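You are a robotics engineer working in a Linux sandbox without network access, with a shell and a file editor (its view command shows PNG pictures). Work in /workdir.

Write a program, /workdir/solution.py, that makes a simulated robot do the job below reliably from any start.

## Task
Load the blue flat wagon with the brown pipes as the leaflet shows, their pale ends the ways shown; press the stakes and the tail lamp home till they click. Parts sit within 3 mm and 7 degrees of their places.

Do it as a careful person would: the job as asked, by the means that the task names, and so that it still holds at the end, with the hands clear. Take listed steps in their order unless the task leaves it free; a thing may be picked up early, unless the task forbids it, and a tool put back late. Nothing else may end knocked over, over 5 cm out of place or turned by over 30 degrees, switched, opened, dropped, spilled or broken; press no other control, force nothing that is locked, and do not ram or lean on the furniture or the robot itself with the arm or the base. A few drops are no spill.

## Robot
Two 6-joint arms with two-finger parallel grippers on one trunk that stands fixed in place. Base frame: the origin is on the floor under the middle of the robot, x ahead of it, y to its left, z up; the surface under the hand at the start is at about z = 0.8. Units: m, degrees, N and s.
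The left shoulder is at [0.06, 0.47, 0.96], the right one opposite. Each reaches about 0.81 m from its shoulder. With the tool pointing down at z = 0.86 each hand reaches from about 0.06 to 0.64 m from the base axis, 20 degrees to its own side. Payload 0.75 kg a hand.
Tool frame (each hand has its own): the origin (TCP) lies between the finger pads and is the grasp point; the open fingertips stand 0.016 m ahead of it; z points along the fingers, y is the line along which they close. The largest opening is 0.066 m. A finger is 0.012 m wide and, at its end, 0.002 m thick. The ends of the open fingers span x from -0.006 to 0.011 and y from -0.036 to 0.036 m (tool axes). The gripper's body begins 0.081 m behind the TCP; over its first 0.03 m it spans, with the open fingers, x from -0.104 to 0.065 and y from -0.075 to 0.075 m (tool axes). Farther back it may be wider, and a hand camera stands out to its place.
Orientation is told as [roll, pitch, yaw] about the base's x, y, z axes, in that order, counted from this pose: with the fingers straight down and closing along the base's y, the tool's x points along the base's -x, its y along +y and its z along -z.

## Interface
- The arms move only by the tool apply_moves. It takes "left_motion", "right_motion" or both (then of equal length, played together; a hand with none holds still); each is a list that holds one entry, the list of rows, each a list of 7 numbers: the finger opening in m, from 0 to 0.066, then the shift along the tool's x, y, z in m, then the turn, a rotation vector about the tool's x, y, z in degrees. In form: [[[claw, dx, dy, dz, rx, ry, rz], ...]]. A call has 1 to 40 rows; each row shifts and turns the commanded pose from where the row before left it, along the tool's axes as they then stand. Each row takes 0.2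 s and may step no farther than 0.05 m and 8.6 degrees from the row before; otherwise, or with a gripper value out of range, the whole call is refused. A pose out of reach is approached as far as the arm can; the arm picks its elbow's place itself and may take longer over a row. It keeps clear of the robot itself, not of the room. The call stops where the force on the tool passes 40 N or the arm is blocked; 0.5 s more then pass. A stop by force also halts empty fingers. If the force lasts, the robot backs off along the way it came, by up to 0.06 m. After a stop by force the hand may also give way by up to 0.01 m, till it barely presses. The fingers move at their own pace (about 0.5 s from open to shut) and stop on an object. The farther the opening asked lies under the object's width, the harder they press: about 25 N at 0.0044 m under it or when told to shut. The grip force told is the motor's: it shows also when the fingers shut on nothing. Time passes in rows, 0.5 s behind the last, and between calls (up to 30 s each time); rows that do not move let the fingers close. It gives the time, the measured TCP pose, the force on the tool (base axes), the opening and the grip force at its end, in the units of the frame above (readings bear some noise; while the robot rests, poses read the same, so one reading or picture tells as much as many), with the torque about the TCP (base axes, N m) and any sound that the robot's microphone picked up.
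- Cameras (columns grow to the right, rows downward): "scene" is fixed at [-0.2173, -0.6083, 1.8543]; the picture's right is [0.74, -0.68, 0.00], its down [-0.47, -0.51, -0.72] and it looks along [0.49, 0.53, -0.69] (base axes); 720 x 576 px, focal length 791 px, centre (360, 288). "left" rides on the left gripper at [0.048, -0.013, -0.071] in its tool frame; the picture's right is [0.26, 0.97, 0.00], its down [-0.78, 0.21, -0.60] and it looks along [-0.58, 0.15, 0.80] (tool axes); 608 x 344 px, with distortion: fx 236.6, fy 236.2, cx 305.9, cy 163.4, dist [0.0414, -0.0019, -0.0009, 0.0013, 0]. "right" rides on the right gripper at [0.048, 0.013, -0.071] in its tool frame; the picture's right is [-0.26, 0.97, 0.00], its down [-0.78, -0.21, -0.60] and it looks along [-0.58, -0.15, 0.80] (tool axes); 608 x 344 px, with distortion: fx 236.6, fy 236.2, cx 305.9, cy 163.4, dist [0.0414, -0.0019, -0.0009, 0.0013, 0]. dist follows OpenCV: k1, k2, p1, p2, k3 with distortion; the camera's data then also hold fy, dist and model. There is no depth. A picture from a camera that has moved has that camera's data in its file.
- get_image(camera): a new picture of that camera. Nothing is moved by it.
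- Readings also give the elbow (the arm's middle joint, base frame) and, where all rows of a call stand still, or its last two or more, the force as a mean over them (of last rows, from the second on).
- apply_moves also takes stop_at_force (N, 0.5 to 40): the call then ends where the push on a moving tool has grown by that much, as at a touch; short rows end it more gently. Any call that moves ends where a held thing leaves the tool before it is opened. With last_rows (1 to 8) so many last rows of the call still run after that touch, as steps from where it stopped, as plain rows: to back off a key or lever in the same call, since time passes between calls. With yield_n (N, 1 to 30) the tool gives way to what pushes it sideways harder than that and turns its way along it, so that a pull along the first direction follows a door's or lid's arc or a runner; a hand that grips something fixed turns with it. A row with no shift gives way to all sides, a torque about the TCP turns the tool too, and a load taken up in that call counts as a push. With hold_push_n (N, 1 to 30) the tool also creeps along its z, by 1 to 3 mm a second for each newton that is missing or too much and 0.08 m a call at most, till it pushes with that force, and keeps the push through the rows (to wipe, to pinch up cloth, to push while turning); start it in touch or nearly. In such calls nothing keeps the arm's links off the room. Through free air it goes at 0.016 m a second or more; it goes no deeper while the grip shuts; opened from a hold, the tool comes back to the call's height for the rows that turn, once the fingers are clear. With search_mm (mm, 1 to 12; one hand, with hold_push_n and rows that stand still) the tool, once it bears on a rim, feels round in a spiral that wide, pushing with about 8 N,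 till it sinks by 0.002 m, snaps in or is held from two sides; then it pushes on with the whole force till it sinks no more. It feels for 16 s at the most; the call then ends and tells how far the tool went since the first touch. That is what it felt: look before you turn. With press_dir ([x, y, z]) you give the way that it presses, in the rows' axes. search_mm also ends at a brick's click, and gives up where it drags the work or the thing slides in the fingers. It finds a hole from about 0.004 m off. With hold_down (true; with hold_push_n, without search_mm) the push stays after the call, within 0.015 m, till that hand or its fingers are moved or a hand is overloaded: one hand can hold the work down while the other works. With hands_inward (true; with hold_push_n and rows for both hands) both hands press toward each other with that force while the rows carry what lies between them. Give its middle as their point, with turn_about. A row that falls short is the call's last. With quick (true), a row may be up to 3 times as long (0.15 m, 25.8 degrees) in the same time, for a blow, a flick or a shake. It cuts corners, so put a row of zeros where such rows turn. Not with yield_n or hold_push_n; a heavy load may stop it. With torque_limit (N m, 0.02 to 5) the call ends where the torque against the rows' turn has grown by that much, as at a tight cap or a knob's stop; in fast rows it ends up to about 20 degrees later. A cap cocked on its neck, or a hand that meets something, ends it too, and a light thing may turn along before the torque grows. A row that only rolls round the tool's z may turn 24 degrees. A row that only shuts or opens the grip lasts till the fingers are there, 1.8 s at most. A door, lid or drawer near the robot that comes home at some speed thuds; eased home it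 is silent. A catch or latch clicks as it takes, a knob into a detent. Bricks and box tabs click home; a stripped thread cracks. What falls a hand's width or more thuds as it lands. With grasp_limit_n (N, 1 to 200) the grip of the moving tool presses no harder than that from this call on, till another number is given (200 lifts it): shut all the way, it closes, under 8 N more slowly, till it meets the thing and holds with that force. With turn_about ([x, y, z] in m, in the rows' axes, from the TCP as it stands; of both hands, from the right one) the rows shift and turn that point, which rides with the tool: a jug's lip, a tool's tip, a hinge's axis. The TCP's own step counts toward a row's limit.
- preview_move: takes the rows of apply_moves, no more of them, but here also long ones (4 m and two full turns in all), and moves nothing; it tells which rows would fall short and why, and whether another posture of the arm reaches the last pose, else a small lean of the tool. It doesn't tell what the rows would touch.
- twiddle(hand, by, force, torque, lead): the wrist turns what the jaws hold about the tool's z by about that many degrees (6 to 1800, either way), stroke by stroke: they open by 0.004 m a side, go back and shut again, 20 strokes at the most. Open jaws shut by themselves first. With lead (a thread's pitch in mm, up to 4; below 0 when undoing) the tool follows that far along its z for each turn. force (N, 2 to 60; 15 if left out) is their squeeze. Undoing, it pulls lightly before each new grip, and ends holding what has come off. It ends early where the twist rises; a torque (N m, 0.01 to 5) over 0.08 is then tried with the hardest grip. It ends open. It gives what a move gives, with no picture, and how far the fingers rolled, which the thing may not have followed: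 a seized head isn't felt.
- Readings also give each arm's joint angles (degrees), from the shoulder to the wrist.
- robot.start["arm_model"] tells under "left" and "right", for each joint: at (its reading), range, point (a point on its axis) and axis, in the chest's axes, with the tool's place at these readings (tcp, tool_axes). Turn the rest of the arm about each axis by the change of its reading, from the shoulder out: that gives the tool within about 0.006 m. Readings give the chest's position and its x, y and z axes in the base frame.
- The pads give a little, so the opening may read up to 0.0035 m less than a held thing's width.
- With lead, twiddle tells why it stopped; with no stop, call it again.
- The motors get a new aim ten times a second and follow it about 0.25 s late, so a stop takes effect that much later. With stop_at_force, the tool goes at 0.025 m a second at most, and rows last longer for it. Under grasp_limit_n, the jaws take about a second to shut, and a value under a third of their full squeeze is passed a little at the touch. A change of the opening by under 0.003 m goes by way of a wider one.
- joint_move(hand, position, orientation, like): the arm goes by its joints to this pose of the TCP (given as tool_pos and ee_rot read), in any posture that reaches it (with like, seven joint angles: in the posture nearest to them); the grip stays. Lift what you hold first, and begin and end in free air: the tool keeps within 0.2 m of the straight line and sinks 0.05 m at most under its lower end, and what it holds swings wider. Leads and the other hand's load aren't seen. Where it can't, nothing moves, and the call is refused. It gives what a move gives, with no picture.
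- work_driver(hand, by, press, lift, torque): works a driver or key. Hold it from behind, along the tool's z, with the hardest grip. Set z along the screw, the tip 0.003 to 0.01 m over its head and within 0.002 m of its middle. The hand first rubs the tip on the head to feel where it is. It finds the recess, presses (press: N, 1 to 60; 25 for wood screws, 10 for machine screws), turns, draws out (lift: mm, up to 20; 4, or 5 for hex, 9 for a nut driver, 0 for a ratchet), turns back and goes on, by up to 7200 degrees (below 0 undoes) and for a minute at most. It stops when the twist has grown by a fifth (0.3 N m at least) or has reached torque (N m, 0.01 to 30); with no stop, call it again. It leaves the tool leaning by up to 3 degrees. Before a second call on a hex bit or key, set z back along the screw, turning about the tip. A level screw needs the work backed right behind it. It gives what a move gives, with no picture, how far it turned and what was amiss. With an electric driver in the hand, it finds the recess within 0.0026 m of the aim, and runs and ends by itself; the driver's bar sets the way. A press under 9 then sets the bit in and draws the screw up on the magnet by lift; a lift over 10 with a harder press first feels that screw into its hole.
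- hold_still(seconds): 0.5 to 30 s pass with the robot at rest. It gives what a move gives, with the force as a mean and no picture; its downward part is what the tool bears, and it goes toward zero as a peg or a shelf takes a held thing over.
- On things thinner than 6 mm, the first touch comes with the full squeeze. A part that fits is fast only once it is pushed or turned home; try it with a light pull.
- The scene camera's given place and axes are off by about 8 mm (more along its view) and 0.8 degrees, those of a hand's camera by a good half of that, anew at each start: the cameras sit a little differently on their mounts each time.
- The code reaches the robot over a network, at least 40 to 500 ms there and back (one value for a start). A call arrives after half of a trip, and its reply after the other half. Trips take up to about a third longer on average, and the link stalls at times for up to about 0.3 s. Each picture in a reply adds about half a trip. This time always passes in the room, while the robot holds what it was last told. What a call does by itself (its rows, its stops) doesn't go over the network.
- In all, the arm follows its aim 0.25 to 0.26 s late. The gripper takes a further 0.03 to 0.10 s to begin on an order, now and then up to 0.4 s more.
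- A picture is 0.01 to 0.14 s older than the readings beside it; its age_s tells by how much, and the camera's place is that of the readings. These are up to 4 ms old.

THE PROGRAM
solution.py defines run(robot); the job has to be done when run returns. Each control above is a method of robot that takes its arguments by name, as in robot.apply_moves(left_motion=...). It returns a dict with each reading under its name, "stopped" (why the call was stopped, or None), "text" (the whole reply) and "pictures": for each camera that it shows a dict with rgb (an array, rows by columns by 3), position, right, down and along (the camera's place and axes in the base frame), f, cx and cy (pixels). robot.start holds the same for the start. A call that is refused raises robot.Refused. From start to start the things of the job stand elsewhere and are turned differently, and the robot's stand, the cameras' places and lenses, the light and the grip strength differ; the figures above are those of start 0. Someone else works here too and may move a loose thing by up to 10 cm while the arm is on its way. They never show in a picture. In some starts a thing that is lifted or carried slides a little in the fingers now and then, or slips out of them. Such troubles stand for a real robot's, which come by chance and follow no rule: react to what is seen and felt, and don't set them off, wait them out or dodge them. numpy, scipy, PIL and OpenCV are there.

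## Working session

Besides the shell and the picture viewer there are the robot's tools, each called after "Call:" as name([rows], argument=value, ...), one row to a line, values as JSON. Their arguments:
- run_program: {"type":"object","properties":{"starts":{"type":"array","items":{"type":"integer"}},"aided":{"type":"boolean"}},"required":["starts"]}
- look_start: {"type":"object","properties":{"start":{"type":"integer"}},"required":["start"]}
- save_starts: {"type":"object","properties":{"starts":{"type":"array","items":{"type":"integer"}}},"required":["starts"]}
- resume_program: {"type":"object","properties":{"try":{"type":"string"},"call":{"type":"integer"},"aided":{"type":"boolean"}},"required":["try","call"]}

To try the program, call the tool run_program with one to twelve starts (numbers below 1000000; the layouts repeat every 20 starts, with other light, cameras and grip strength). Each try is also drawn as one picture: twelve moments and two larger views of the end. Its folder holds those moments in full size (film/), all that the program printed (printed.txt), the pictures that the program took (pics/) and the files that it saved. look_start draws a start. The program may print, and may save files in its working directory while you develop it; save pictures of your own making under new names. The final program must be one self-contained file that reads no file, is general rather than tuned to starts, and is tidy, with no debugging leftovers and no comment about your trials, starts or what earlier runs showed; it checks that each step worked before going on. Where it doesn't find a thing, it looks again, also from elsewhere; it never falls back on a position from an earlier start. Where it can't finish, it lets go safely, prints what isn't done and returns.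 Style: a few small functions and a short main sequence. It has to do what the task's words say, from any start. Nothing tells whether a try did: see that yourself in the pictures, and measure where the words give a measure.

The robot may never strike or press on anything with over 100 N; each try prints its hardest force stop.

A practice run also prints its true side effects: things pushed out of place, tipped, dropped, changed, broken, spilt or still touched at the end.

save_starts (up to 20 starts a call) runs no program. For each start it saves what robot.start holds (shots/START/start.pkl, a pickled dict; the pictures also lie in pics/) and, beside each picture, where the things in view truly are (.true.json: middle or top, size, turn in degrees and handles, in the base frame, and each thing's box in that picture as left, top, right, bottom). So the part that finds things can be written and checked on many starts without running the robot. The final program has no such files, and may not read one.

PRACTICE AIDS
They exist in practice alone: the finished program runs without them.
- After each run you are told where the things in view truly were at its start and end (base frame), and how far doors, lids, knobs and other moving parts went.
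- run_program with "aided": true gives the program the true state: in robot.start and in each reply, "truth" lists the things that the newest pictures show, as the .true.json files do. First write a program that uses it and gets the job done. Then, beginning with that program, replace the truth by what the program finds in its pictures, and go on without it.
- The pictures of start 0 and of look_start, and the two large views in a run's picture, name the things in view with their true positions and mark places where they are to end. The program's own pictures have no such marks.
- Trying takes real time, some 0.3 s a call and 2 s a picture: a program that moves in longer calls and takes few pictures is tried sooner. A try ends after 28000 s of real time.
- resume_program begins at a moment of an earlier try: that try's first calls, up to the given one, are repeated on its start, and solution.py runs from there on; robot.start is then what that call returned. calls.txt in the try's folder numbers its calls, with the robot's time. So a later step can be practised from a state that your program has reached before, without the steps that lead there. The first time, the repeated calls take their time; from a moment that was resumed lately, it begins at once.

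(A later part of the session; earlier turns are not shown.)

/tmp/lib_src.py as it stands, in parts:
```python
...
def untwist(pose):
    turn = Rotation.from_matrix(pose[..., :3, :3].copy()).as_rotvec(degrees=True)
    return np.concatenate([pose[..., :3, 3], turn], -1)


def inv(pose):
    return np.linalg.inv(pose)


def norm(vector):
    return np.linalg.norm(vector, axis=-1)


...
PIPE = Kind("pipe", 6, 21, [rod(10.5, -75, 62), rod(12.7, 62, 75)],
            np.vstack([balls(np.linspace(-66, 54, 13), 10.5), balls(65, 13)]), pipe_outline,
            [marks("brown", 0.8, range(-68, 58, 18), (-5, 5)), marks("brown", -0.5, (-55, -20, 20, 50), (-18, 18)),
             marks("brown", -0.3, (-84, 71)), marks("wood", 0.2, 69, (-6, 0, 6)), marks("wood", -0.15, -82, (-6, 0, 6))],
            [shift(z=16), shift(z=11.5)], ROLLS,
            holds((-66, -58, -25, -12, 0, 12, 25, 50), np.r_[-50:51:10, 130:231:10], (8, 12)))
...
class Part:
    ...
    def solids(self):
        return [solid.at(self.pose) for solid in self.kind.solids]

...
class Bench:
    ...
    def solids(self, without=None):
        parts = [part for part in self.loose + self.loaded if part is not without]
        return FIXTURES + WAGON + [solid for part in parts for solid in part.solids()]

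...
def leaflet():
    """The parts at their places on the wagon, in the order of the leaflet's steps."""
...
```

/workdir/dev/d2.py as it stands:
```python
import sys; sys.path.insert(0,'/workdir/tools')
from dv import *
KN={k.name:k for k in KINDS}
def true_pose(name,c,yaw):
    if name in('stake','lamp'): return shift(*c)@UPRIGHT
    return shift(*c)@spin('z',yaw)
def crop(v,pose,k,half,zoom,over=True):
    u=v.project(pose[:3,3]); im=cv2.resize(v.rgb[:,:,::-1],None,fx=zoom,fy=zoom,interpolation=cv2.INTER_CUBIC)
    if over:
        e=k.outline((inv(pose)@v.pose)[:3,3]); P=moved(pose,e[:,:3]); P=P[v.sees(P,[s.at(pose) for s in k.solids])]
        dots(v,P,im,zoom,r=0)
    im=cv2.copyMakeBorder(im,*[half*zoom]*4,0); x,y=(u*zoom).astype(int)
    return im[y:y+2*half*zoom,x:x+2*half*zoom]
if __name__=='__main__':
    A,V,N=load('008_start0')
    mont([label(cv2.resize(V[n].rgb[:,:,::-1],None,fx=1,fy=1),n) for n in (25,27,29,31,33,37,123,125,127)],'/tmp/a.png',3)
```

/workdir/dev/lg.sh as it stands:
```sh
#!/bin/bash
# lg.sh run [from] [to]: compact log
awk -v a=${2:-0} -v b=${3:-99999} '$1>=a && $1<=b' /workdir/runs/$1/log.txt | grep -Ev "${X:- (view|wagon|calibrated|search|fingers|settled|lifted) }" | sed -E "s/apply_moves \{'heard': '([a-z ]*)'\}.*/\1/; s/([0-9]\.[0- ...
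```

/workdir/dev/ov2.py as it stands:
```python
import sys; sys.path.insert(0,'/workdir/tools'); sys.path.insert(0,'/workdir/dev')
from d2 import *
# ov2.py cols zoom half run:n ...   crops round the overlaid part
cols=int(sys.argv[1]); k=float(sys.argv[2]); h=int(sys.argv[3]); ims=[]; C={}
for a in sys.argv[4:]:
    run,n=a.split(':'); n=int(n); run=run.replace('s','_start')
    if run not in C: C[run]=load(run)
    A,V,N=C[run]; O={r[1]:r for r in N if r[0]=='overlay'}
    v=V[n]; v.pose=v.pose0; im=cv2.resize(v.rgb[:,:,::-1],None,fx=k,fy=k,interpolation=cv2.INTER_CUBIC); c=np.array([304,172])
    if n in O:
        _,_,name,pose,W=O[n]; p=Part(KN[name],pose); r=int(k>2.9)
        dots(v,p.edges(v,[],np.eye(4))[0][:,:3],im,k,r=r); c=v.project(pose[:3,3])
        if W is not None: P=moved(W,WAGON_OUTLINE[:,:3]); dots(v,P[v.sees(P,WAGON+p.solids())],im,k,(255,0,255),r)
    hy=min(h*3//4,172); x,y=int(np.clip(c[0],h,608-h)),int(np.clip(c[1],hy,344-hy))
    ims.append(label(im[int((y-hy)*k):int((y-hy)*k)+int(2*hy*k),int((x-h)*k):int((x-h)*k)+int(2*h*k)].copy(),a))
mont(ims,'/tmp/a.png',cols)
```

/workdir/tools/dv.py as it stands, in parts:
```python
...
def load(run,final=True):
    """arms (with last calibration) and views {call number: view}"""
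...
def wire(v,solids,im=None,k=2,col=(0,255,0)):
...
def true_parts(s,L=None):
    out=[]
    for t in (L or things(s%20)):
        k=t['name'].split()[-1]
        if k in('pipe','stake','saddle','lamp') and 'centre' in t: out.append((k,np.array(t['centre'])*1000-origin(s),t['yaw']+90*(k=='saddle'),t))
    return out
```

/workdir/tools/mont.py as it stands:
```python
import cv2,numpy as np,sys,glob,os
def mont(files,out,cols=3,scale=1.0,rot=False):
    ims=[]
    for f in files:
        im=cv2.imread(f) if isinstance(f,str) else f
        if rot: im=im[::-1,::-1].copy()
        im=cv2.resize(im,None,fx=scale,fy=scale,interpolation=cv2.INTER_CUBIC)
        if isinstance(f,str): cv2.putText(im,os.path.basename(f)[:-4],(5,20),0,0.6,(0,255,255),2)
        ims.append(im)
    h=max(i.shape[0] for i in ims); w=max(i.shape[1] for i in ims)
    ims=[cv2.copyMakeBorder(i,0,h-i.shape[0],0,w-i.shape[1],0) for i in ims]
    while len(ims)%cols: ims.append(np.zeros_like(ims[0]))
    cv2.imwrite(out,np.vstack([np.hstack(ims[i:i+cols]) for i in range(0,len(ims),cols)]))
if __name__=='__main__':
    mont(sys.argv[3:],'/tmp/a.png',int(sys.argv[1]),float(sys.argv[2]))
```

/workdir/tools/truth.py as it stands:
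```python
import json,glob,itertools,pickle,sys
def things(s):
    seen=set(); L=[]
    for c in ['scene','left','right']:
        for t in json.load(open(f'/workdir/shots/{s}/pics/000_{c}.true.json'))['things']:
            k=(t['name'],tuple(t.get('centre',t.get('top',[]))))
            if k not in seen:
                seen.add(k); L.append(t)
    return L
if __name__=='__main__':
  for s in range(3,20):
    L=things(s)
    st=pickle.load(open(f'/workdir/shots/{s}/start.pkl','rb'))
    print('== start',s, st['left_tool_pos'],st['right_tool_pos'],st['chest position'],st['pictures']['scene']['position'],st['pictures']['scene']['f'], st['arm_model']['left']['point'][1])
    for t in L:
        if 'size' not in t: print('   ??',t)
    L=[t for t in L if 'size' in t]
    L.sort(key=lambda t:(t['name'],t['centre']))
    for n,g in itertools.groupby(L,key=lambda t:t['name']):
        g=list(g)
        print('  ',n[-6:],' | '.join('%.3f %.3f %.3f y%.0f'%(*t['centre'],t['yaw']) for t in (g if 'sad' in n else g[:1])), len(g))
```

View /tmp/a.png

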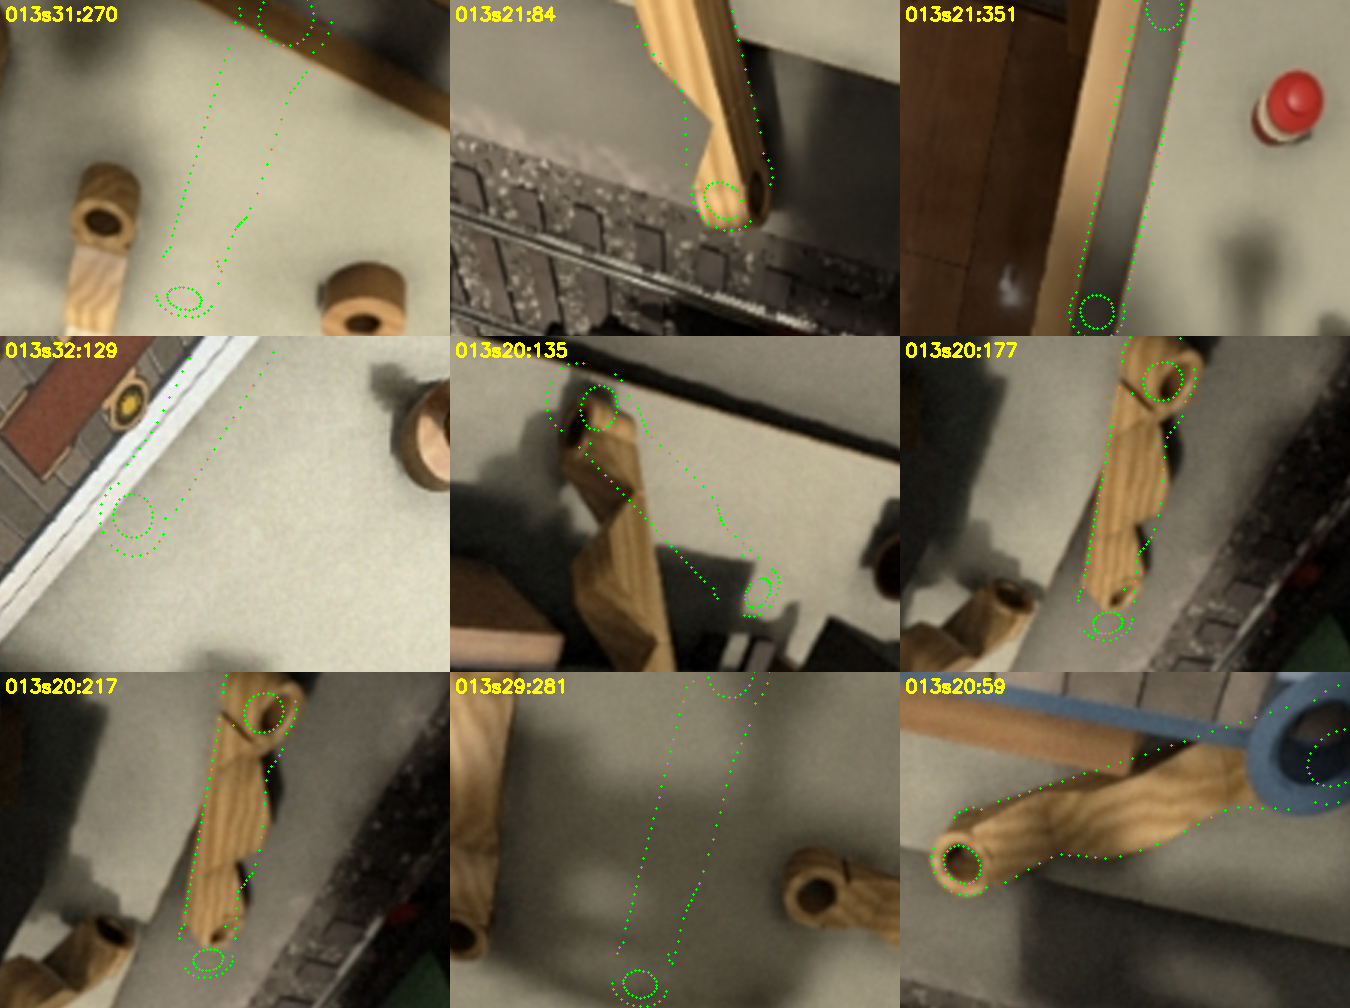

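```bash
cd /workdir && sed -i 's/^    v=V\[n\]; v.pose=v.pose0; im=cv2.resize(v.rgb\[:,:,::-1\],None,fx=k,fy=k,interpolation=cv2.INTER_CUBIC); c=/    n=max(m for m in V if m<=n); v=V[n]; v.pose=v.pose0; im=cv2.resize(v.rgb[:,:,::-1],None,fx=k,fy=k,interpolation=cv2.INTER_CUBIC); c=/' dev/ov2.py && rm /tmp/a.png && python dev/ov2.py 3 1.7 150 013s31:188 013s31:211 013s31:213 013s31:253 013s31:258 013s29:446 013s29:438 013s29:434 013s29:487
```

```text
(no output)
```

View /tmp/a.png

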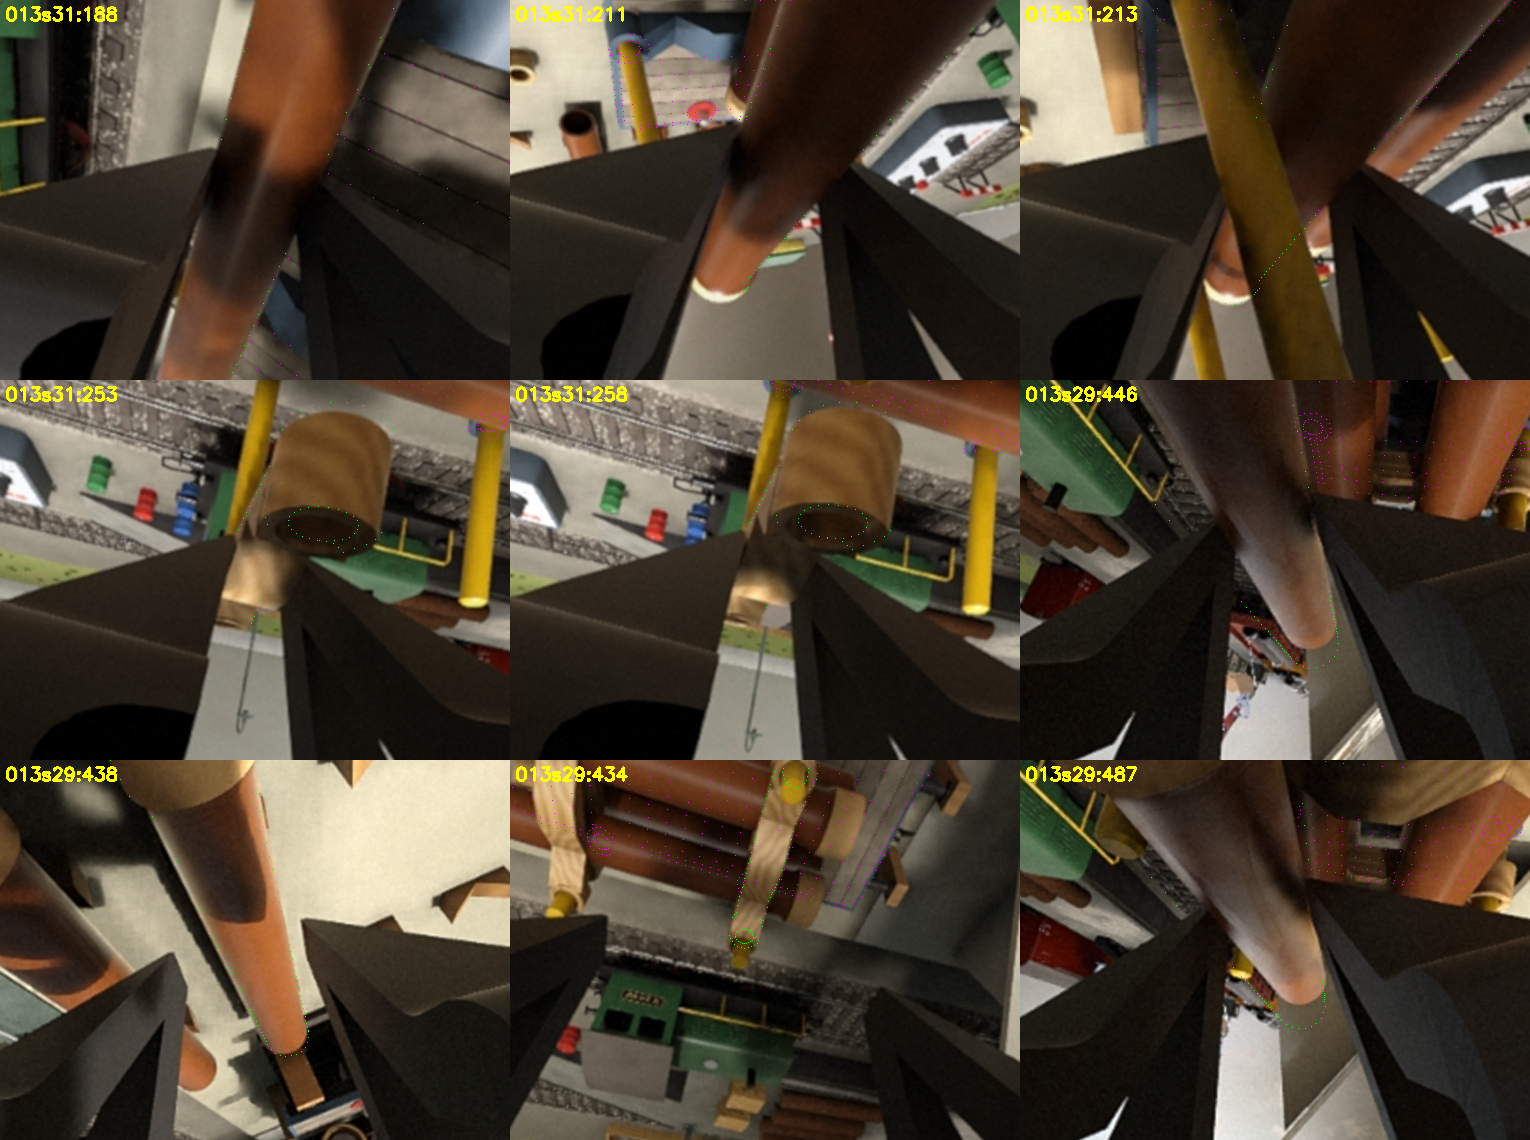

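```bash
cd /workdir && cat > dev/tr.py <<'E'
import sys; sys.path.insert(0,'/workdir/tools'); sys.path.insert(0,'/workdir/dev')
from d2 import *
# tr.py run kind [from to]: estimate minus truth for each overlay
run=sys.argv[1]; s=int(run.split('start')[1]); kinds=sys.argv[2].split(','); a,b=map(int,sys.argv[3:5]) if len(sys.argv)>3 else (0,9999)
A,V,N=load(run); tag=''; out=[]
for r in N:
    if r[0] in('before','inhand'): tag=r[0][0]; sh=r[3] if r[0]=='before' else r[2]
    if r[0]=='plan' and r[1] in kinds and a<=n<=b: out.append('\n%s %s s%.0f:'%(r[1][:2],r[2][0],r[5][0]))
    if r[0]=='view': n=r[2]['n']; tag='p'; sh=0
    if r[0]=='overlay' and r[2] in kinds and a<=r[1]<=b:
        pose=r[3] if r[4] is None else inv(r[4])@r[3]
        L=[(norm(c-pose[:3,3]),c,y,t) for k,c,y,t in true_parts(s,V[r[1]].truth) if k==r[2]]
        if not L: continue
        d,c,y,t=min(L,key=lambda e:e[0]); e=pose[:3,3]-c
        pitch=abs(np.degrees(np.arcsin(pose[2,0]))); pitch=90-pitch if r[2] in('stake','lamp') else pitch
        out.append('%s%d(%.0f %.0f %.0f t%.0f/%s)'%(tag,r[1],*e,pitch,t.get('tilt',0)))
print(' '.join(out).replace('-0 ','0 '))
E
python dev/tr.py 013_start29 pipe 0 460; python dev/tr.py 013_start31 pipe,saddle; python dev/tr.py 013_start22 pipe
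```

```text
pi l s-1: b194(0 2 0 t0/0) i202(1 3 1 t0/27) i204(1 2 1 t0/27) p211(0 1 0 t0/26) 
pi l s-66: b215(0 2 1 t0/0) i226(0 2 1 t0/4) i228(-1 2 4 t2/4) p235(0 2 0 t0/5) 
pi r s-66: b316(0 1 1 t0/0) i325(0 2 1 t1/36) i327(1 2 2 t1/37) p334(1 1 -1 t1/36) 
pi r s-0: b338(0 0 1 t0/0) i347(0 1 0 t0/36) i349(-1 1 3 t2/36) i352(-2 2 3 t3/36) i355(-1 2 1 t1/36) p362(1 5 -1 t1/14) 
pi l s0: b367(0 0 -1 t0/14) i375(0 2 0 t1/13) i377(0 2 -1 t0/13) p384(1 1 1 t0/13) 
pi r s12: b438(0 4 2 t0/0) i446(-6 -4 13 t3/59) i448(-5 -6 13 t0/59) i451(-6 -5 13 t1/60) i454(-6 -5 12 t0/59) i457(-5 -5 12 t0/59) i460(-5 -5 12 t1/59)

pi l s-14: b154(0 2 0 t0/0) 
pi l s0: b176(1 1 0 t0/18) i186(-1 0 1 t0/18) i188(0 0 1 t0/18) p195(1 2 0 t0/9) 
pi l s-14: b200(0 0 0 t0/0) i211(-1 1 1 t1/10) i213(-1 1 1 t0/9) p220(-2 -3 3 t1/9) 
pi l s-1: b224(-1 -3 3 t1/9) i232(0 -1 1 t1/6) i234(0 -1 0 t0/6) p241(0 -1 0 t0/2) 
sa l s-5: b245(-1 1 0 t0/0) i253(1 2 0 t2/2) i255(3 2 1 t2/2) i258(2 1 0 t1/3) p266(-1 2 -1 t1/0) 
sa l s-3: b270(-61 15 0 t0/0) 
sa l s-3: b281(0 1 0 t0/0) i290(0 2 -1 t0/0) i292(-1 2 -2 t1/0) p300(-1 1 0 t1/0) 
pi r s-1: b304(0 1 0 t0/0) 
pi l s-24: b326(-1 15 -5 t2/18) i335(1 13 -1 t1/40) i337(0 14 -2 t0/41) p344(0 13 1 t1/12) 
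pi l s-24: b348(0 15 1 t1/12) i356(1 5 -2 t2/10) i358(0 4 -1 t0/10) p365(0 1 0 t0/12) 
pi r s0: b370(0 1 0 t0/0) 
pi l s2: b391(0 1 0 t0/10) i402(-1 7 2 t0/64) i404(0 7 1 t1/64) p411(-1 4 1 t1/64) 
pi l s0: b415(0 4 2 t1/64) i423(-1 5 1 t1/65) i425(-1 6 1 t0/65) p432(-1 4 3 t3/66) 
sa l s-5: b436(0 1 0 t0/0) i444(2 2 0 t3/0) i446(-1 2 -2 t1/3) p454(0 1 0 t0/0) 
sa l s-3: b458(0 1 0 t0/0) i466(-1 0 -1 t0/0) i468(-1 1 -2 t1/1) p476(-1 2 0 t1/0) 
pi r s1: b481(0 0 0 t0/0) 
pi l s-0: b501(0 -2 -2 t1/23) i512(-1 -1 1 t1/16) i514(-1 -2 1 t0/16) p521(0 -3 0 t1/34) 
pi l s0: b525(0 -2 0 t1/34) i533(-1 -1 2 t0/35) i535(-2 -1 0 t0/35) p542(0 -1 0 t0/34) 
pi r s-9: b547(0 1 0 t1/0) i558(-2 -1 2 t1/26) i560(-2 -2 3 t0/26) i563(-2 -2 1 t1/25) i566(-1 -1 2 t1/26) i569(-2 -2 2 t1/26) i572(-1 -2 3 t1/25) p579(0 1 0 t0/55)

pi l s11: b157(1 0 0 t0/0) i168(-1 0 0 t1/22) i170(0 1 1 t0/23) p177(-1 2 0 t0/20) 
pi l s-1: b181(0 1 1 t0/0) i188(0 2 0 t1/12) i190(0 2 1 t1/12) i193(0 1 1 t0/11) p200(-1 3 1 t0/10) 
pi l s24: b248(1 0 1 t1/0) i260(-2 2 1 t0/69) i262(-1 2 0 t0/69) p269(-1 1 1 t2/70) 
pi l s-12: b273(-1 1 1 t2/70) i283(-2 0 1 t0/69) i285(-1 1 1 t0/69) p292(-1 2 1 t0/78) 
pi l s-2: b296(0 2 1 t0/0) i308(0 1 2 t2/68) i310(-1 0 2 t1/69) i313(-1 0 2 t0/69) i316(0 0 0 t2/68) p323(0 1 -2 t1/69) 
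pi r s0: b375(0 0 1 t0/0) 
pi l s-0: b394(1 0 0 t0/22) i401(0 1 1 t0/17) i403(-1 0 1 t0/17) p410(-1 0 1 t0/35) 
pi l s0: b414(-1 0 0 t0/35) i424(-1 2 0 t1/36) i426(-1 1 1 t0/36) p433(0 2 1 t0/57) 
pi r s1: b438(1 1 0 t0/0) 
pi l s-0: b456(1 0 -1 t0/38) i467(-1 1 0 t0/37) i469(-1 1 0 t0/37) i472(-1 1 0 t0/37) p479(0 2 1 t0/36)
```

```bash
cd /workdir && W=130 dev/lg.sh 013_start29 434 452 ; python - <<'E'
import sys; sys.path.insert(0,'/workdir/tools')
from dv import *
A,V,N=load('013_start29')
for n in (438,446,448,487):
    print(n,V[n].q,[(c.round().tolist(),y,t.get('foot_top_z')) for k,c,y,t in true_parts(29,V[n].truth) if k=='pipe' and (c[2]>112 or abs(c[0]-26)<4)])
for r in N:
    if r[0]=='overlay' and r[1] in(438,446,448,487): print(r[1],r[3][:3,3],r[3][:3,0],None if r[4] is None else untwist(r[4]))
print([ (r[2],r[3]) for r in N if r[0]=='calibrated' and r[1]=='right'][-1])
print([r[2]['q'].round().tolist() for r in N if r[0]=='view' and r[1]=='right'][:9])
E
```

```text
434 local [-.67 .09 -.28 .2 -.06 .13] 90.25 .55
434 inspect saddle [-1.38 .72 -2.06] [-.08 -.31 -2.94] .41 .68
434 plan pipe right 3.84 True [12 0 -0] [25.78 -225.43 16.99] [19 0 120.8] [0 1 0]
435 route 2 .22
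438 before pipe [-.09 3.75 .88] .59 .81
443 gripped 21.2 [.34 .39 -.38] [2.6 1.5 -1]
446 inhand [-.29 -.41 -.53] .23 .65 -1.37 slid [3.35 -8.25 4.02] .32 4.51
446 local [.05 -.11 .45 -.08 -.36 -.12] 37.75 .47
447 lower [14] [-2.19 2.11 15.97] [-.7 .5 2.2]
448 inhand [.35 .49 .06] .25 .65 .02 slid [-3.38 -4.46 13.08] .31 3.42
448 local [-.53 1.13 -.05 -.03 -.05 -.07] 26.33 .47
449 lower [11 -1] [-1.35 5.49 15.23] [-1.3 2 11.3]
450 lower [14] [-2.45 2.77 15.28] [-3.4 -4.3 .8]
451 inhand [.36 .49 .92] .22 .65 -1.64 slid [-6.55 5.36 1.88] .29 3.04
451 local [-.09 -.25 .25 .17 .05 .17] 25.61 .47
452 lower [11 -1] [-1.64 6.14 15.46] [-1.2 2.4 9.5]
438 [ 24.8   36.68  79.26  34.54  65.82 -81.58] [([26.0, -226.0, 16.0], -90.0, [0.817, 0.843])]
446 [ 54.28  46.1   44.27   0.05  52.01 -47.14] [([24.0, -4.0, 138.0], -91.0, [0.935, 0.97])]
448 [ 53.86  46.03  48.6    4.64  45.   -51.48] [([22.0, 6.0, 123.0], -90.0, [0.919, 0.955])]
487 [ 51.61  42.09  57.55  14.58  37.92 -61.36] [([22.0, -4.0, 123.0], -89.0, [0.918, 0.956])]
438 [  25.69 -221.68   17.87] [ 0.01 -1.   -0.01] None
446 [ 17.06  -7.81 151.64] [-0.04 -1.    0.06] [ 0.05 -0.11  0.45 -0.08 -0.36 -0.12]
448 [ 16.09   1.17 136.21] [ 0. -1.  0.] [-0.53  1.13 -0.05 -0.03 -0.05 -0.07]
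487 [ 17.2   -0.28 132.82] [-0.01 -1.    0.  ] [ 0.41 -1.    1.15  0.22  0.01  0.13]
(array([-381.81, -563.8 ,  144.89,   -0.31,   -0.46,    0.16,    0.81,    0.18,    3.96,   -0.88,   -0.57,   -0.65,   -0.02,    0.04,    0.16]), array([0.83, 0.83, 1.27, 0.59, 0.93, 1.02, 1.17]))
[[18.0, -26.0, 110.0, 0.0, 97.0, 18.0], [70.0, 24.0, 53.0, -14.0, 97.0, 67.0], [48.0, 34.0, 45.0, 19.0, 75.0, 106.0], [59.0, 42.0, 43.0, -7.0, 68.0, 138.0], [52.0, 13.0, 92.0, 12.0, 28.0, 145.0], [35.0, 21.0, 94.0, 69.0, 42.0, 83.0], [62.0, 40.0, 51.0, -21.0, 65.0, -130.0], [43.0, 16.0, 95.0, 30.0, 30.0, -140.0], [57.0, 5.0, 104.0, -13.0, 58.0, -147.0]]
```

```bash
cd /workdir && python - <<'E'
import sys; sys.path.insert(0,'/workdir/tools')
from dv import *
A,V,N=load('013_start29'); O={r[1]:r for r in N if r[0]=='overlay'}
ims=[]
for n in (446,448):
    v=V[n]; v.pose=v.pose0
    im=cv2.resize(np.uint8(255*(v.rgb[:,:,::-1]/255.)**0.6),None,fx=2,fy=2,interpolation=cv2.INTER_CUBIC)
    wire(v,[s for p in leaflet()[:4] for s in p.solids()],im); wire(v,[s for p in leaflet()[8:10] for s in p.solids()],im,col=(255,0,255)); wire(v,Part(PIPE,O[n][3]).solids(),im,col=(255,255,0))
    ims.append(im); print(v.pose[:3].round(2))
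mont(ims,'/tmp/a.png',1)
E
```

```text
[[ -0.94  -0.18   0.3  -10.17]
 [  0.22   0.37   0.9  -87.54]
 [ -0.27   0.91  -0.31 185.35]]
[[ -0.94  -0.2    0.26  -8.19]
 [  0.19   0.31   0.93 -81.49]
 [ -0.27   0.93  -0.25 165.46]]
```

View /tmp/a.png

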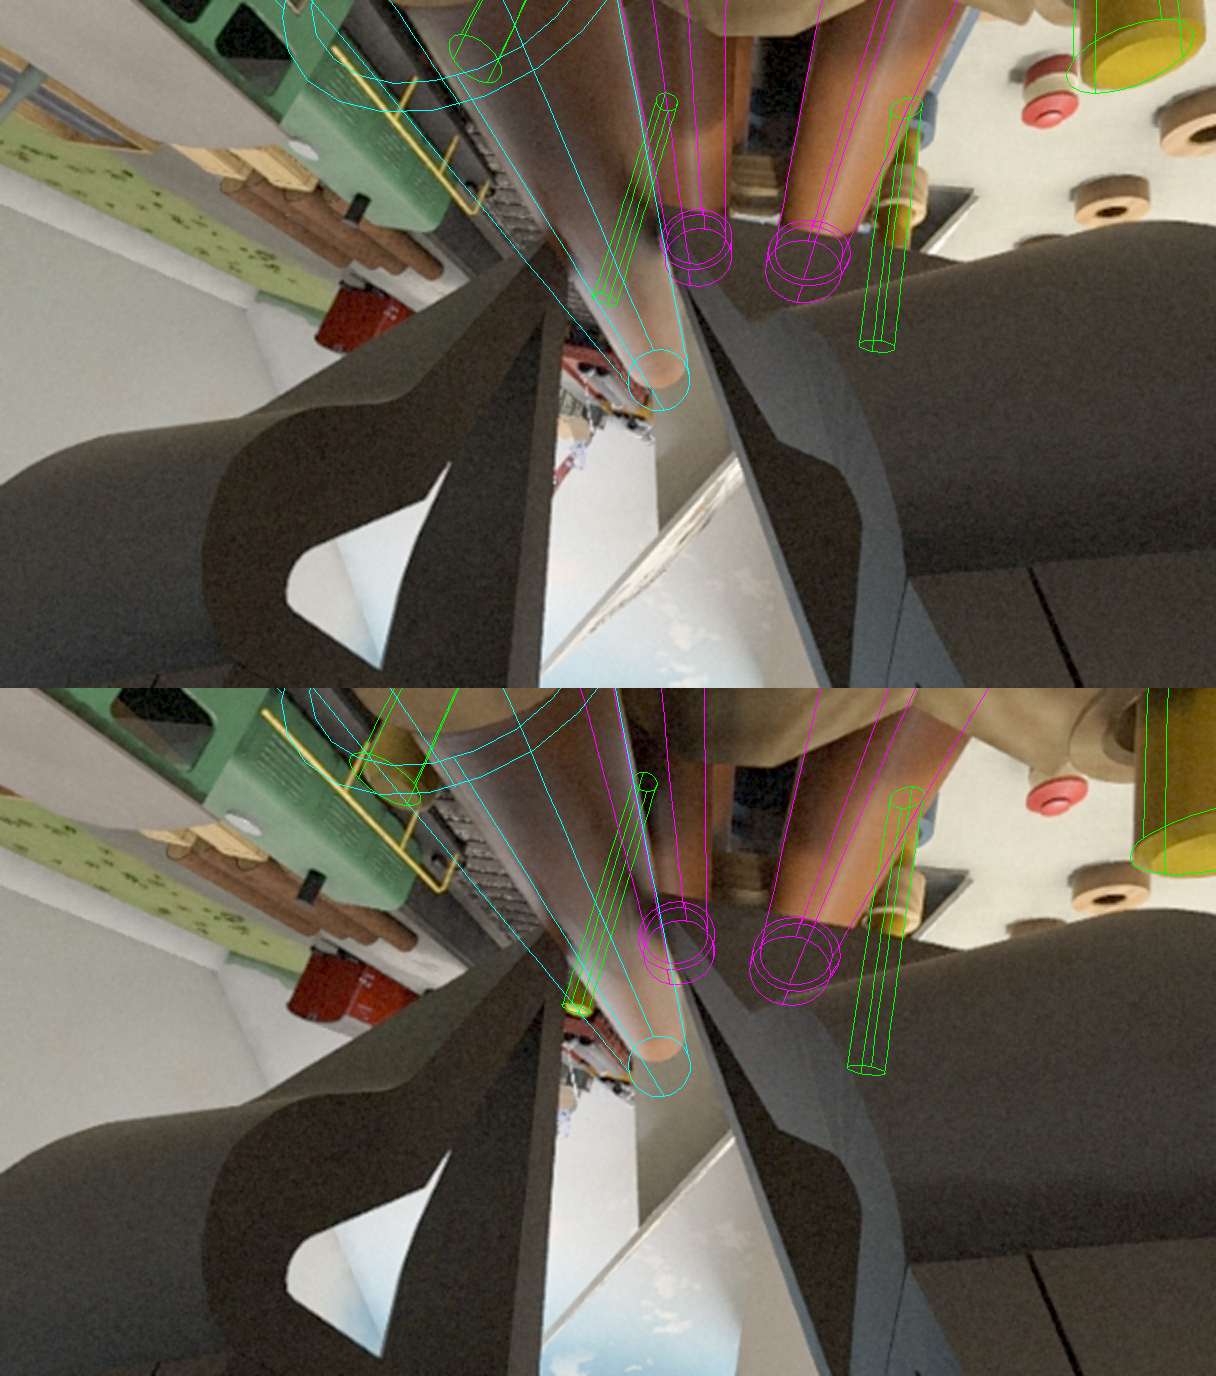

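```bash
cd /workdir && cat > dev/tr.py <<'E'
import sys; sys.path.insert(0,'/workdir/tools'); sys.path.insert(0,'/workdir/dev')
from d2 import *
# tr.py run kinds [from to] : estimate minus truth for each overlay (T=threshold)
def errors(run,kinds,a=0,b=9999,T=0):
    s=int(run.split('start')[1]); A,V,N=load(run); tag=''; out=[]; cnt=0
    for r in N:
        if r[0]=='view': n=r[2]['n']; tag='p'
        if r[0] in('before','inhand'): tag=r[0][0]
        if r[0]=='plan' and r[1] in kinds and a<=n<=b: out.append(['%s %s s%.0f%s:'%(r[1][:2],r[2][0],r[5][0],'' if r[4] else '~')]); cnt=0
        if r[0]=='SETBACK' and out: out[-1].append('!'+r[1][-12:])
        if r[0]=='overlay' and r[2] in kinds and a<=r[1]<=b and out:
            pose=r[3] if r[4] is None else inv(r[4])@r[3]
            L=[(norm(c-pose[:3,3]),c,y,t) for k,c,y,t in true_parts(s,V[r[1]].truth) if k==r[2]]
            if not L: continue
            d,c,y,t=min(L,key=lambda e:e[0]); e=pose[:3,3]-c-(0,1.3,0)
            pitch=abs(np.degrees(np.arcsin(pose[2,0]))); pitch=90-pitch if r[2] in('stake','lamp') else pitch
            ft=t.get('foot_top_z'); tp=t.get('tilt',0)
            if r[2]=='pipe': tp=max((ft[1]-ft[0])*1000-25.4,0)/145*57 if ft else 0
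            if (abs(e).max()>=T or abs(pitch-tp)>=1.5*T) and cnt<4: out[-1].append('%s%d(%.0f %.0f %.0f t%.0f/%.0f)'%(tag,r[1],*e,pitch,tp)); cnt+=1
    return '\n'.join(' '.join(o) for o in out if len(o)>1).replace('-0 ','0 ')
if __name__=='__main__':
    for run in sys.argv[1].split(','):
        print('==',run); print(errors(run.replace('s','_start'),sys.argv[2].split(','),*map(int,sys.argv[3:5]),T=float(os.environ.get('T',0))))
E
T=3.5 python dev/tr.py 013s20,013s21,013s22,013s23,013s26,013s29,013s31,013s32,013s33 pipe,saddle,stake,lamp | cut -c1-170 | grep -v "e it was" | head -80
```

```text
== 013s20
sa l s36~: !t the saddle
sa r s41~: !t the saddle
sa l s36~: !t the saddle
pi l s-66: i552(1 0 -2 t2/7) i555(2 0 -4 t2/5) i558(1 0 -4 t2/9) i561(1 -1 -4 t1/8) !es not go in
pi r s-1: i714(-4 2 2 t2/4)
pi l s0: !es not go in
pi r s-1: !es not go in
pi r s-1: b946(0 -6 0 t2/7) i963(0 4 2 t1/3) i966(-1 4 3 t1/3) i969(-1 4 2 t1/3) !es not go in
pi r s-1: !es not go in
pi r s-1: i1181(0 1 1 t1/6) !es not go in
pi r s-2: i1297(2 7 0 t1/4) i1300(1 6 0 t1/4) i1303(2 7 0 t1/4) i1306(2 7 0 t1/4) !es not go in
pi r s0: i1366(-3 -4 6 t2/3) i1368(-3 -3 5 t2/3) i1371(-1 -2 6 t1/4) i1374(0 -2 4 t2/4) !es not go in
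== 013s21
sa l s38~: !t the saddle
pi l s24: i215(-1 1 1 t1/6)
== 013s22
st l s0: b61(4 -1 -1 t3/0)
la r s4: i519(0 0 0 t1/7) p533(-5 -4 2 t5/0)
== 013s23
st l s0: b81(4 -2 -1 t1/0)
la l s4: !get the lamp
la l s4: !get the lamp
la l s4: !get the lamp
la l s4: !get the lamp
== 013s26
sa r s39~: !t the saddle
sa r s38~: !t the saddle
sa l s-1: !to its place
sa l s-2: !t the saddle
== 013s29
pi l s-66: i228(-1 1 4 t2/1)
sa l s-2: b239(1 0 -7 t1/12)
sa l s-1: !t the saddle
pi r s-0: p362(1 4 -1 t1/2)
pi r s12: i446(-6 -5 13 t3/4) i448(-5 -7 13 t0/4) i451(-6 -6 13 t1/4) i454(-6 -6 12 t0/5) !es not go in
pi r s12: i514(-2 2 4 t6/6) i517(-3 2 6 t4/3) i520(-3 2 8 t3/4) i523(-2 3 5 t5/4) !es not go in
pi r s12: i589(-3 2 4 t2/4) i592(-5 -1 8 t0/3) i595(-4 0 7 t0/3) i598(-4 -2 9 t1/4) !es not go in
pi r s0: p718(-1 15 0 t1/4)
== 013s31
st l s0: b130(4 -1 0 t2/0)
pi l s-14: p220(-2 -4 3 t1/2)
pi l s-1: b224(-1 -4 3 t1/2)
pi l s-24: b326(-1 14 -5 t2/7) i335(1 12 -1 t1/7) i337(0 12 -2 t0/5) p344(0 12 1 t1/2)
pi l s-24: b348(0 13 1 t1/2)
pi l s2: i402(-1 6 2 t0/4) i404(0 6 1 t1/3)
pi l s0: i423(-1 4 1 t1/4) i425(-1 4 1 t0/3)
pi l s-0: p521(0 -4 0 t1/4)
pi r s-9: i569(-2 -4 2 t1/4)
la r s4: i619(0 1 0 t0/6) p629(-4 -3 1 t4/0)
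== 013s32
sa r s37~: !t the saddle
sa l s40~: b82(-2 4 2 t1/21)
pi r s-12: i382(-4 -5 4 t2/5)
pi r s3: !es not go in
pi r s3: p551(1 6 2 t1/3)
pi r s0: !es not go in
pi r s1: i667(-2 1 3 t0/6) !out of reach
== 013s33
pi l s59~: !to its place
st l s0: i114(-1 1 -1 t1/7) i121(-3 0 -1 t0/6)
st l s0: b135(5 -1 1 t1/0)
pi l s-59: b447(-1 -4 1 t1/0)
pi r s-76~: !get the pipe
```

```bash
cd /workdir && cat > dev/tr2.py <<'E'
import sys; sys.path.insert(0,'/workdir/tools'); sys.path.insert(0,'/workdir/dev')
from d2 import *
# true in-hand place of the part at the first in-hand view
kind=sys.argv[2]
for run in sys.argv[1].split(','):
    run=run.replace('s','_start'); s=int(run.split('start')[1]); A,V,N=load(run); first=False; tag=''; o=[]
    for r in N:
        if r[0]=='plan': first=r[1]==kind; pl=r
        if r[0]=='view': tag=''
        if r[0]=='inhand': tag='i'; sh=r[2]
        if r[0]=='overlay' and tag=='i' and first:
            first=False; v=V[r[1]]; tool=inv(r[4])@v.pose0@inv(A[v.arm].mount); est=inv(r[4])@r[3]
            L=[(norm(c-est[:3,3]),c+(0,1.3,0),y,t) for k,c,y,t in true_parts(s,v.truth) if k==kind]
            d,c,y,t=min(L,key=lambda e:e[0]); ax=(inv(tool)@est)[:3,0]; ax=ax*np.sign(ax[0]); p=(inv(tool)@np.r_[c,1])[:3]; e=(inv(tool)@est)[:3,3]
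            lean=np.degrees(np.arctan2(ax[2],ax[0])); dn=np.array([-ax[2],0,ax[0]])
            o.append('%s%d L%.0f d%.0f/%.0f y%.0f sh%.2f'%(v.arm[0],r[1],lean,(e-(3.5,0,0))@dn/ax[0],(p-(3.5,0,0))@dn/ax[0],p[1],sh))
    print(run[-2:],' | '.join(o))
E
python dev/tr2.py 013s20,013s21,013s22,013s23,013s26,013s29,013s31,013s32,013s33 pipe
```

```text
20 l487 L-10 d7/8 y-0 sh0.43 | l532 L-10 d8/8 y0 sh0.48 | l605 L-10 d10/11 y1 sh0.49 | r689 L20 d12/12 y0 sh0.71 | r714 L-23 d7/12 y0 sh0.50 | l742 L-9 d8/6 y0 sh0.43 | r856 L-22 d9/11 y0 sh0.51 | r958 L-19 d9/8 y2 sh0.51 | r1059 L-21 d11/13 y-0 sh0.48 | r1161 L-21 d12/12 y1 sh0.48 | r1265 L-32 d12/12 y0 sh0.44 | r1366 L29 d0/8 y1 sh0.43
21 l207 L-21 d10/12 y0 sh0.53 | l241 L-10 d7/7 y-0 sh0.42 | r312 L19 d13/14 y1 sh0.73 | r337 L-21 d6/7 y-1 sh0.48
22 l168 L-11 d12/13 y1 sh0.47 | l188 L-21 d12/12 y-0 sh0.45 | l260 L20 d14/15 y1 sh0.59 | l283 L-9 d8/9 y1 sh0.40 | l308 L-32 d10/12 y-0 sh0.46 | l401 L-20 d7/8 y0 sh0.44 | l424 L-11 d7/8 y1 sh0.37 | l467 L-20 d8/8 y1 sh0.40
23 l185 L-21 d11/14 y0 sh0.51 | l207 L-10 d8/9 y-0 sh0.43 | r283 L20 d8/8 y1 sh0.66 | r308 L-20 d7/8 y1 sh0.63 | r380 L-41 d7/9 y-1 sh0.24 | r416 L-31 d9/10 y-0 sh0.22
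26 l208 L-21 d12/13 y-1 sh0.48 | l230 L-10 d9/9 y0 sh0.49 | r325 L19 d12/13 y-2 sh0.67 | r350 L20 d8/9 y-0 sh0.53
29 l202 L-20 d12/13 y-1 sh0.52 | l226 L-10 d8/9 y0 sh0.49 | r325 L19 d7/9 y-0 sh0.65 | r347 L-20 d7/7 y0 sh0.56 | l375 L1 d8/8 y0 sh0.49 | r446 L-34 d2/19 y-1 sh0.23 | r512 L-28 d7/11 y-1 sh0.24 | r581 L-31 d2/5 y-1 sh0.22 | r673 L40 d7/10 y0 sh0.64
31 l186 L-0 d12/13 y-0 sh0.63 | l211 L-31 d11/13 y0 sh0.53 | l232 L-22 d12/13 y0 sh0.47 | l335 L21 d10/8 y0 sh0.63 | l356 L17 d13/11 y0 sh0.66 | l402 L-30 d8/11 y0 sh0.38 | l423 L-18 d8/10 y0 sh0.46 | l512 L-20 d7/9 y1 sh0.59 | l533 L-30 d6/8 y-0 sh0.59 | r558 L39 d13/16 y0 sh0.58
32 l260 L-20 d13/14 y-0 sh0.60 | l288 L-10 d7/7 y-1 sh0.48 | r355 L20 d13/14 y1 sh0.73 | r380 L-20 d9/11 y-0 sh0.54 | r463 L-41 d12/14 y1 sh0.35 | r536 L-41 d16/16 y-0 sh0.35 | r567 L-31 d7/10 y-0 sh0.23 | r638 L-19 d1/5 y-0 sh0.40
33 l238 L-0 d11/11 y0 sh0.45 | l261 L-30 d13/15 y-0 sh0.44 | r337 L-31 d12/12 y-0 sh0.60 | l359 L-10 d7/7 y-1 sh0.45 | r383 L29 d12/13 y1 sh0.55 | l458 L-20 d19/20 y1 sh0.66
```

```bash
cd /workdir && X=" (view|wagon|calibrated|search|fingers|settled|lifted|found|local|inhand) " W=130 dev/lg.sh 013_start20 520 750 | awk '!($2=="lower" && ++c>6){print} $2!="lower"{c=0}' | head -60; python - <<'E'
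import sys; sys.path.insert(0,'/workdir/tools')
from dv import *
A,V,N=load('013_start20')
for n in (682,742,748):
    n=max(m for m in V if m<=n); print(n,[(k[:2],c.round().tolist(),y,t.get('foot_top_z')) for k,c,y,t in true_parts(20,V[n].truth) if c[2]>50 and k!='stake'])
E
```

```text
521 before pipe [-.1 .28 -.09] .7 1
529 gripped 21.1 [-1.07 .24 -.56] [1.8 -3.4 .1]
533 lower [14] [-.28 -1.95 11.76] [1.4 -1.1 1.5]
535 lower [11 -1] [.32 -4 1.24] [.7 .4 5.8]
536 lower [14] [.92 -2.43 11.59] [-.4 .1 -3.1]
538 lower [11 -1] [.35 -4.17 1.49] [-.3 1.7 8.1]
539 lower [14] [-.23 -2.43 12.92] [.5 -.5 -2.4]
541 lower [11 -1] [.54 -2.91 1.39] [0 .6 6.8]
580 SETBACK the pipe does not go in
590 plan pipe left 4.14 True [-66 0 -0] [-114.69 -225.76 16.32] [-19 0 67.6] [-0 1 -0]
594 before pipe [-.34 -.17 -.04] .7 1
602 gripped 21.1 [.12 -.38 2.53] [1.5 -1.9 .6]
606 lower [14] [1.52 -1.46 11.66] [1.3 -.1 1.8]
608 lower [11 -1] [.96 -2.77 .15] [-.2 -.1 4.7]
609 lower [14] [.59 -.15 10.97] [-.1 .6 -3.6]
611 lower [11 -1] [.12 -3.23 .09] [-1.9 1.4 5.8]
612 lower [14] [2.18 1.42 11.4] [-.4 -.3 -2.4]
614 lower [11 -1] [1.2 -1.94 .15] [-5.2 2.4 6.6]
624 inspect pipe [.44 -.24 .11] [-.05 0 -.3] .62 .93
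624 plan saddle left 4.74 True [-3.25 0 5.63] [-96.17 -112.42 5.66] [0 -42 84.1] [-0 1 -0]
627 before saddle [-.25 .5 .33] .71 .92
635 gripped 12.9 [-.61 1.06 -1.69] [-1.6 4 -.3]
639 lower [58.9] [.27 1.64 59.29] [-.6 .7 1]
641 lower [55.9 43.9] [-.88 1.49 39.18] [2.7 -2.9 2.6]
642 lower [3 -1.5] [.14 .15 .25] [-.3 -1.1 9.8]
649 inspect saddle [-.02 -.69 0] [-0 -.12 -.03] .39 .79
649 plan saddle left 3.47 True [-1.13 0 6.4] [-143.03 -55.03 5.49] [0 42 84.1] [-0 1 -0]
652 before saddle [-2.13 -.22 .11] .72 .82
660 gripped 12.9 [.42 .53 -2.91] [-2.1 3.2 .1]
664 lower [58.9] [-.25 1.28 58.46] [7.9 -5.4 .6]
666 lower [55.9 43.9] [-.46 -.05 43.58] [2.5 -.6 3.1]
667 lower [3 -1.5] [1.39 -.28 .51] [1.9 -.7 9.5]
674 inspect saddle [-.43 .01 -.14] [-.01 -.53 -.62] .48 .68
674 plan pipe right 6.52 True [-67.37 0 -3.76] [-67.86 -225.43 16.42] [19 0 94.2] [0 1 0]
678 before pipe [.23 .43 -.1] .71 .38
685 gripped 21.1 [-.37 -.82 .14] [4.1 4.9 -.3]
690 lower [14] [.18 -.57 13.21] [.8 -.4 1.4]
692 lower [11 -1] [2.42 -1.76 -.06] [-.6 .4 3]
693 lower [14] [.36 .2 16.8] [-1.2 -.7 -2.4]
695 lower [11 -1] [.21 -.45 .15] [1.1 1.1 2]
702 inspect pipe [-.26 .19 -1.57] [.13 -.01 -.78] .65 .4
702 plan pipe right 5.72 True [-1.37 0 3.76] [-20.86 -225.37 16.15] [-19 0 94.2] [-0 1 -0]
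705 before pipe [.47 -.77 .17] .66 .71
710 gripped 21.1 [.83 1.58 .04] [-2.6 -2.9 1.8]
715 lower [14] [1.48 -.66 13.47] [-.1 .9 1.2]
717 lower [11 -1] [-1.32 2.76 3.17] [-.2 1.5 3.9]
718 lower [14] [2.43 .77 18.48] [1.7 4.5 -2.2]
720 lower [11 -1] [1.08 .27 2.91] [-1.7 1.4 4.4]
727 inspect pipe [1.61 -3.36 -.38] [-1.1 -.02 1.2] .51 .6
727 plan pipe left .8 True [0 0 0] [-17.39 -3.36 93.82] [-19 0 94.2] [0 1 0]
731 before pipe [-.86 -2.75 .03] .69 .63
739 gripped 21.1 [.03 -.07 -.58] [-5.8 5 .1]
743 lower [14] [-.07 -1.38 14.98] [.7 -.4 1.8]
745 lower [11 -1] [1.53 -2.12 -.17] [.1 -.6 3.7]
746 lower [14] [-.36 -.48 11.71] [-.9 .6 -2.7]
748 lower [11 -1] [1.85 -1.49 .25] [1 -.9 1.3]
749 lower [14] [2.04 -1.52 12.21] [-.8 -.5 -3.1]
678 [('pi', [19.0, -3.0, 67.0], -91.0, [0.866, 0.897]), ('pi', [-18.0, -2.0, 67.0], -91.0, [0.866, 0.897]), ('sa', [1.0, 41.0, 85.0], -1.0, [0.893, 0.905]), ('sa', [-1.0, -44.0, 85.0], 179.0, [0.893, 0.905])]
742 [('pi', [19.0, -3.0, 67.0], -91.0, [0.866, 0.897]), ('pi', [-18.0, -1.0, 67.0], -91.0, [0.866, 0.897]), ('sa', [0.0, 41.0, 85.0], -1.0, [0.892, 0.905]), ('pi', [18.0, -1.0, 94.0], 89.0, [0.891, 0.926]), ('pi', [-20.0, 0.0, 150.0], 90.0, [0.949, 0.978]), ('sa', [0.0, -43.0, 85.0], 179.0, [0.892, 0.905])]
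747 [('pi', [19.0, -3.0, 67.0], -91.0, [0.866, 0.897]), ('pi', [-18.0, -2.0, 67.0], -91.0, [0.866, 0.897]), ('sa', [1.0, 41.0, 85.0], 0.0, [0.892, 0.905]), ('pi', [19.0, -1.0, 94.0], 90.0, [0.891, 0.926]), ('pi', [-19.0, 0.0, 107.0], 90.0, [0.907, 0.935]), ('sa', [0.0, -43.0, 85.0], 180.0, [0.893, 0.905])]
```

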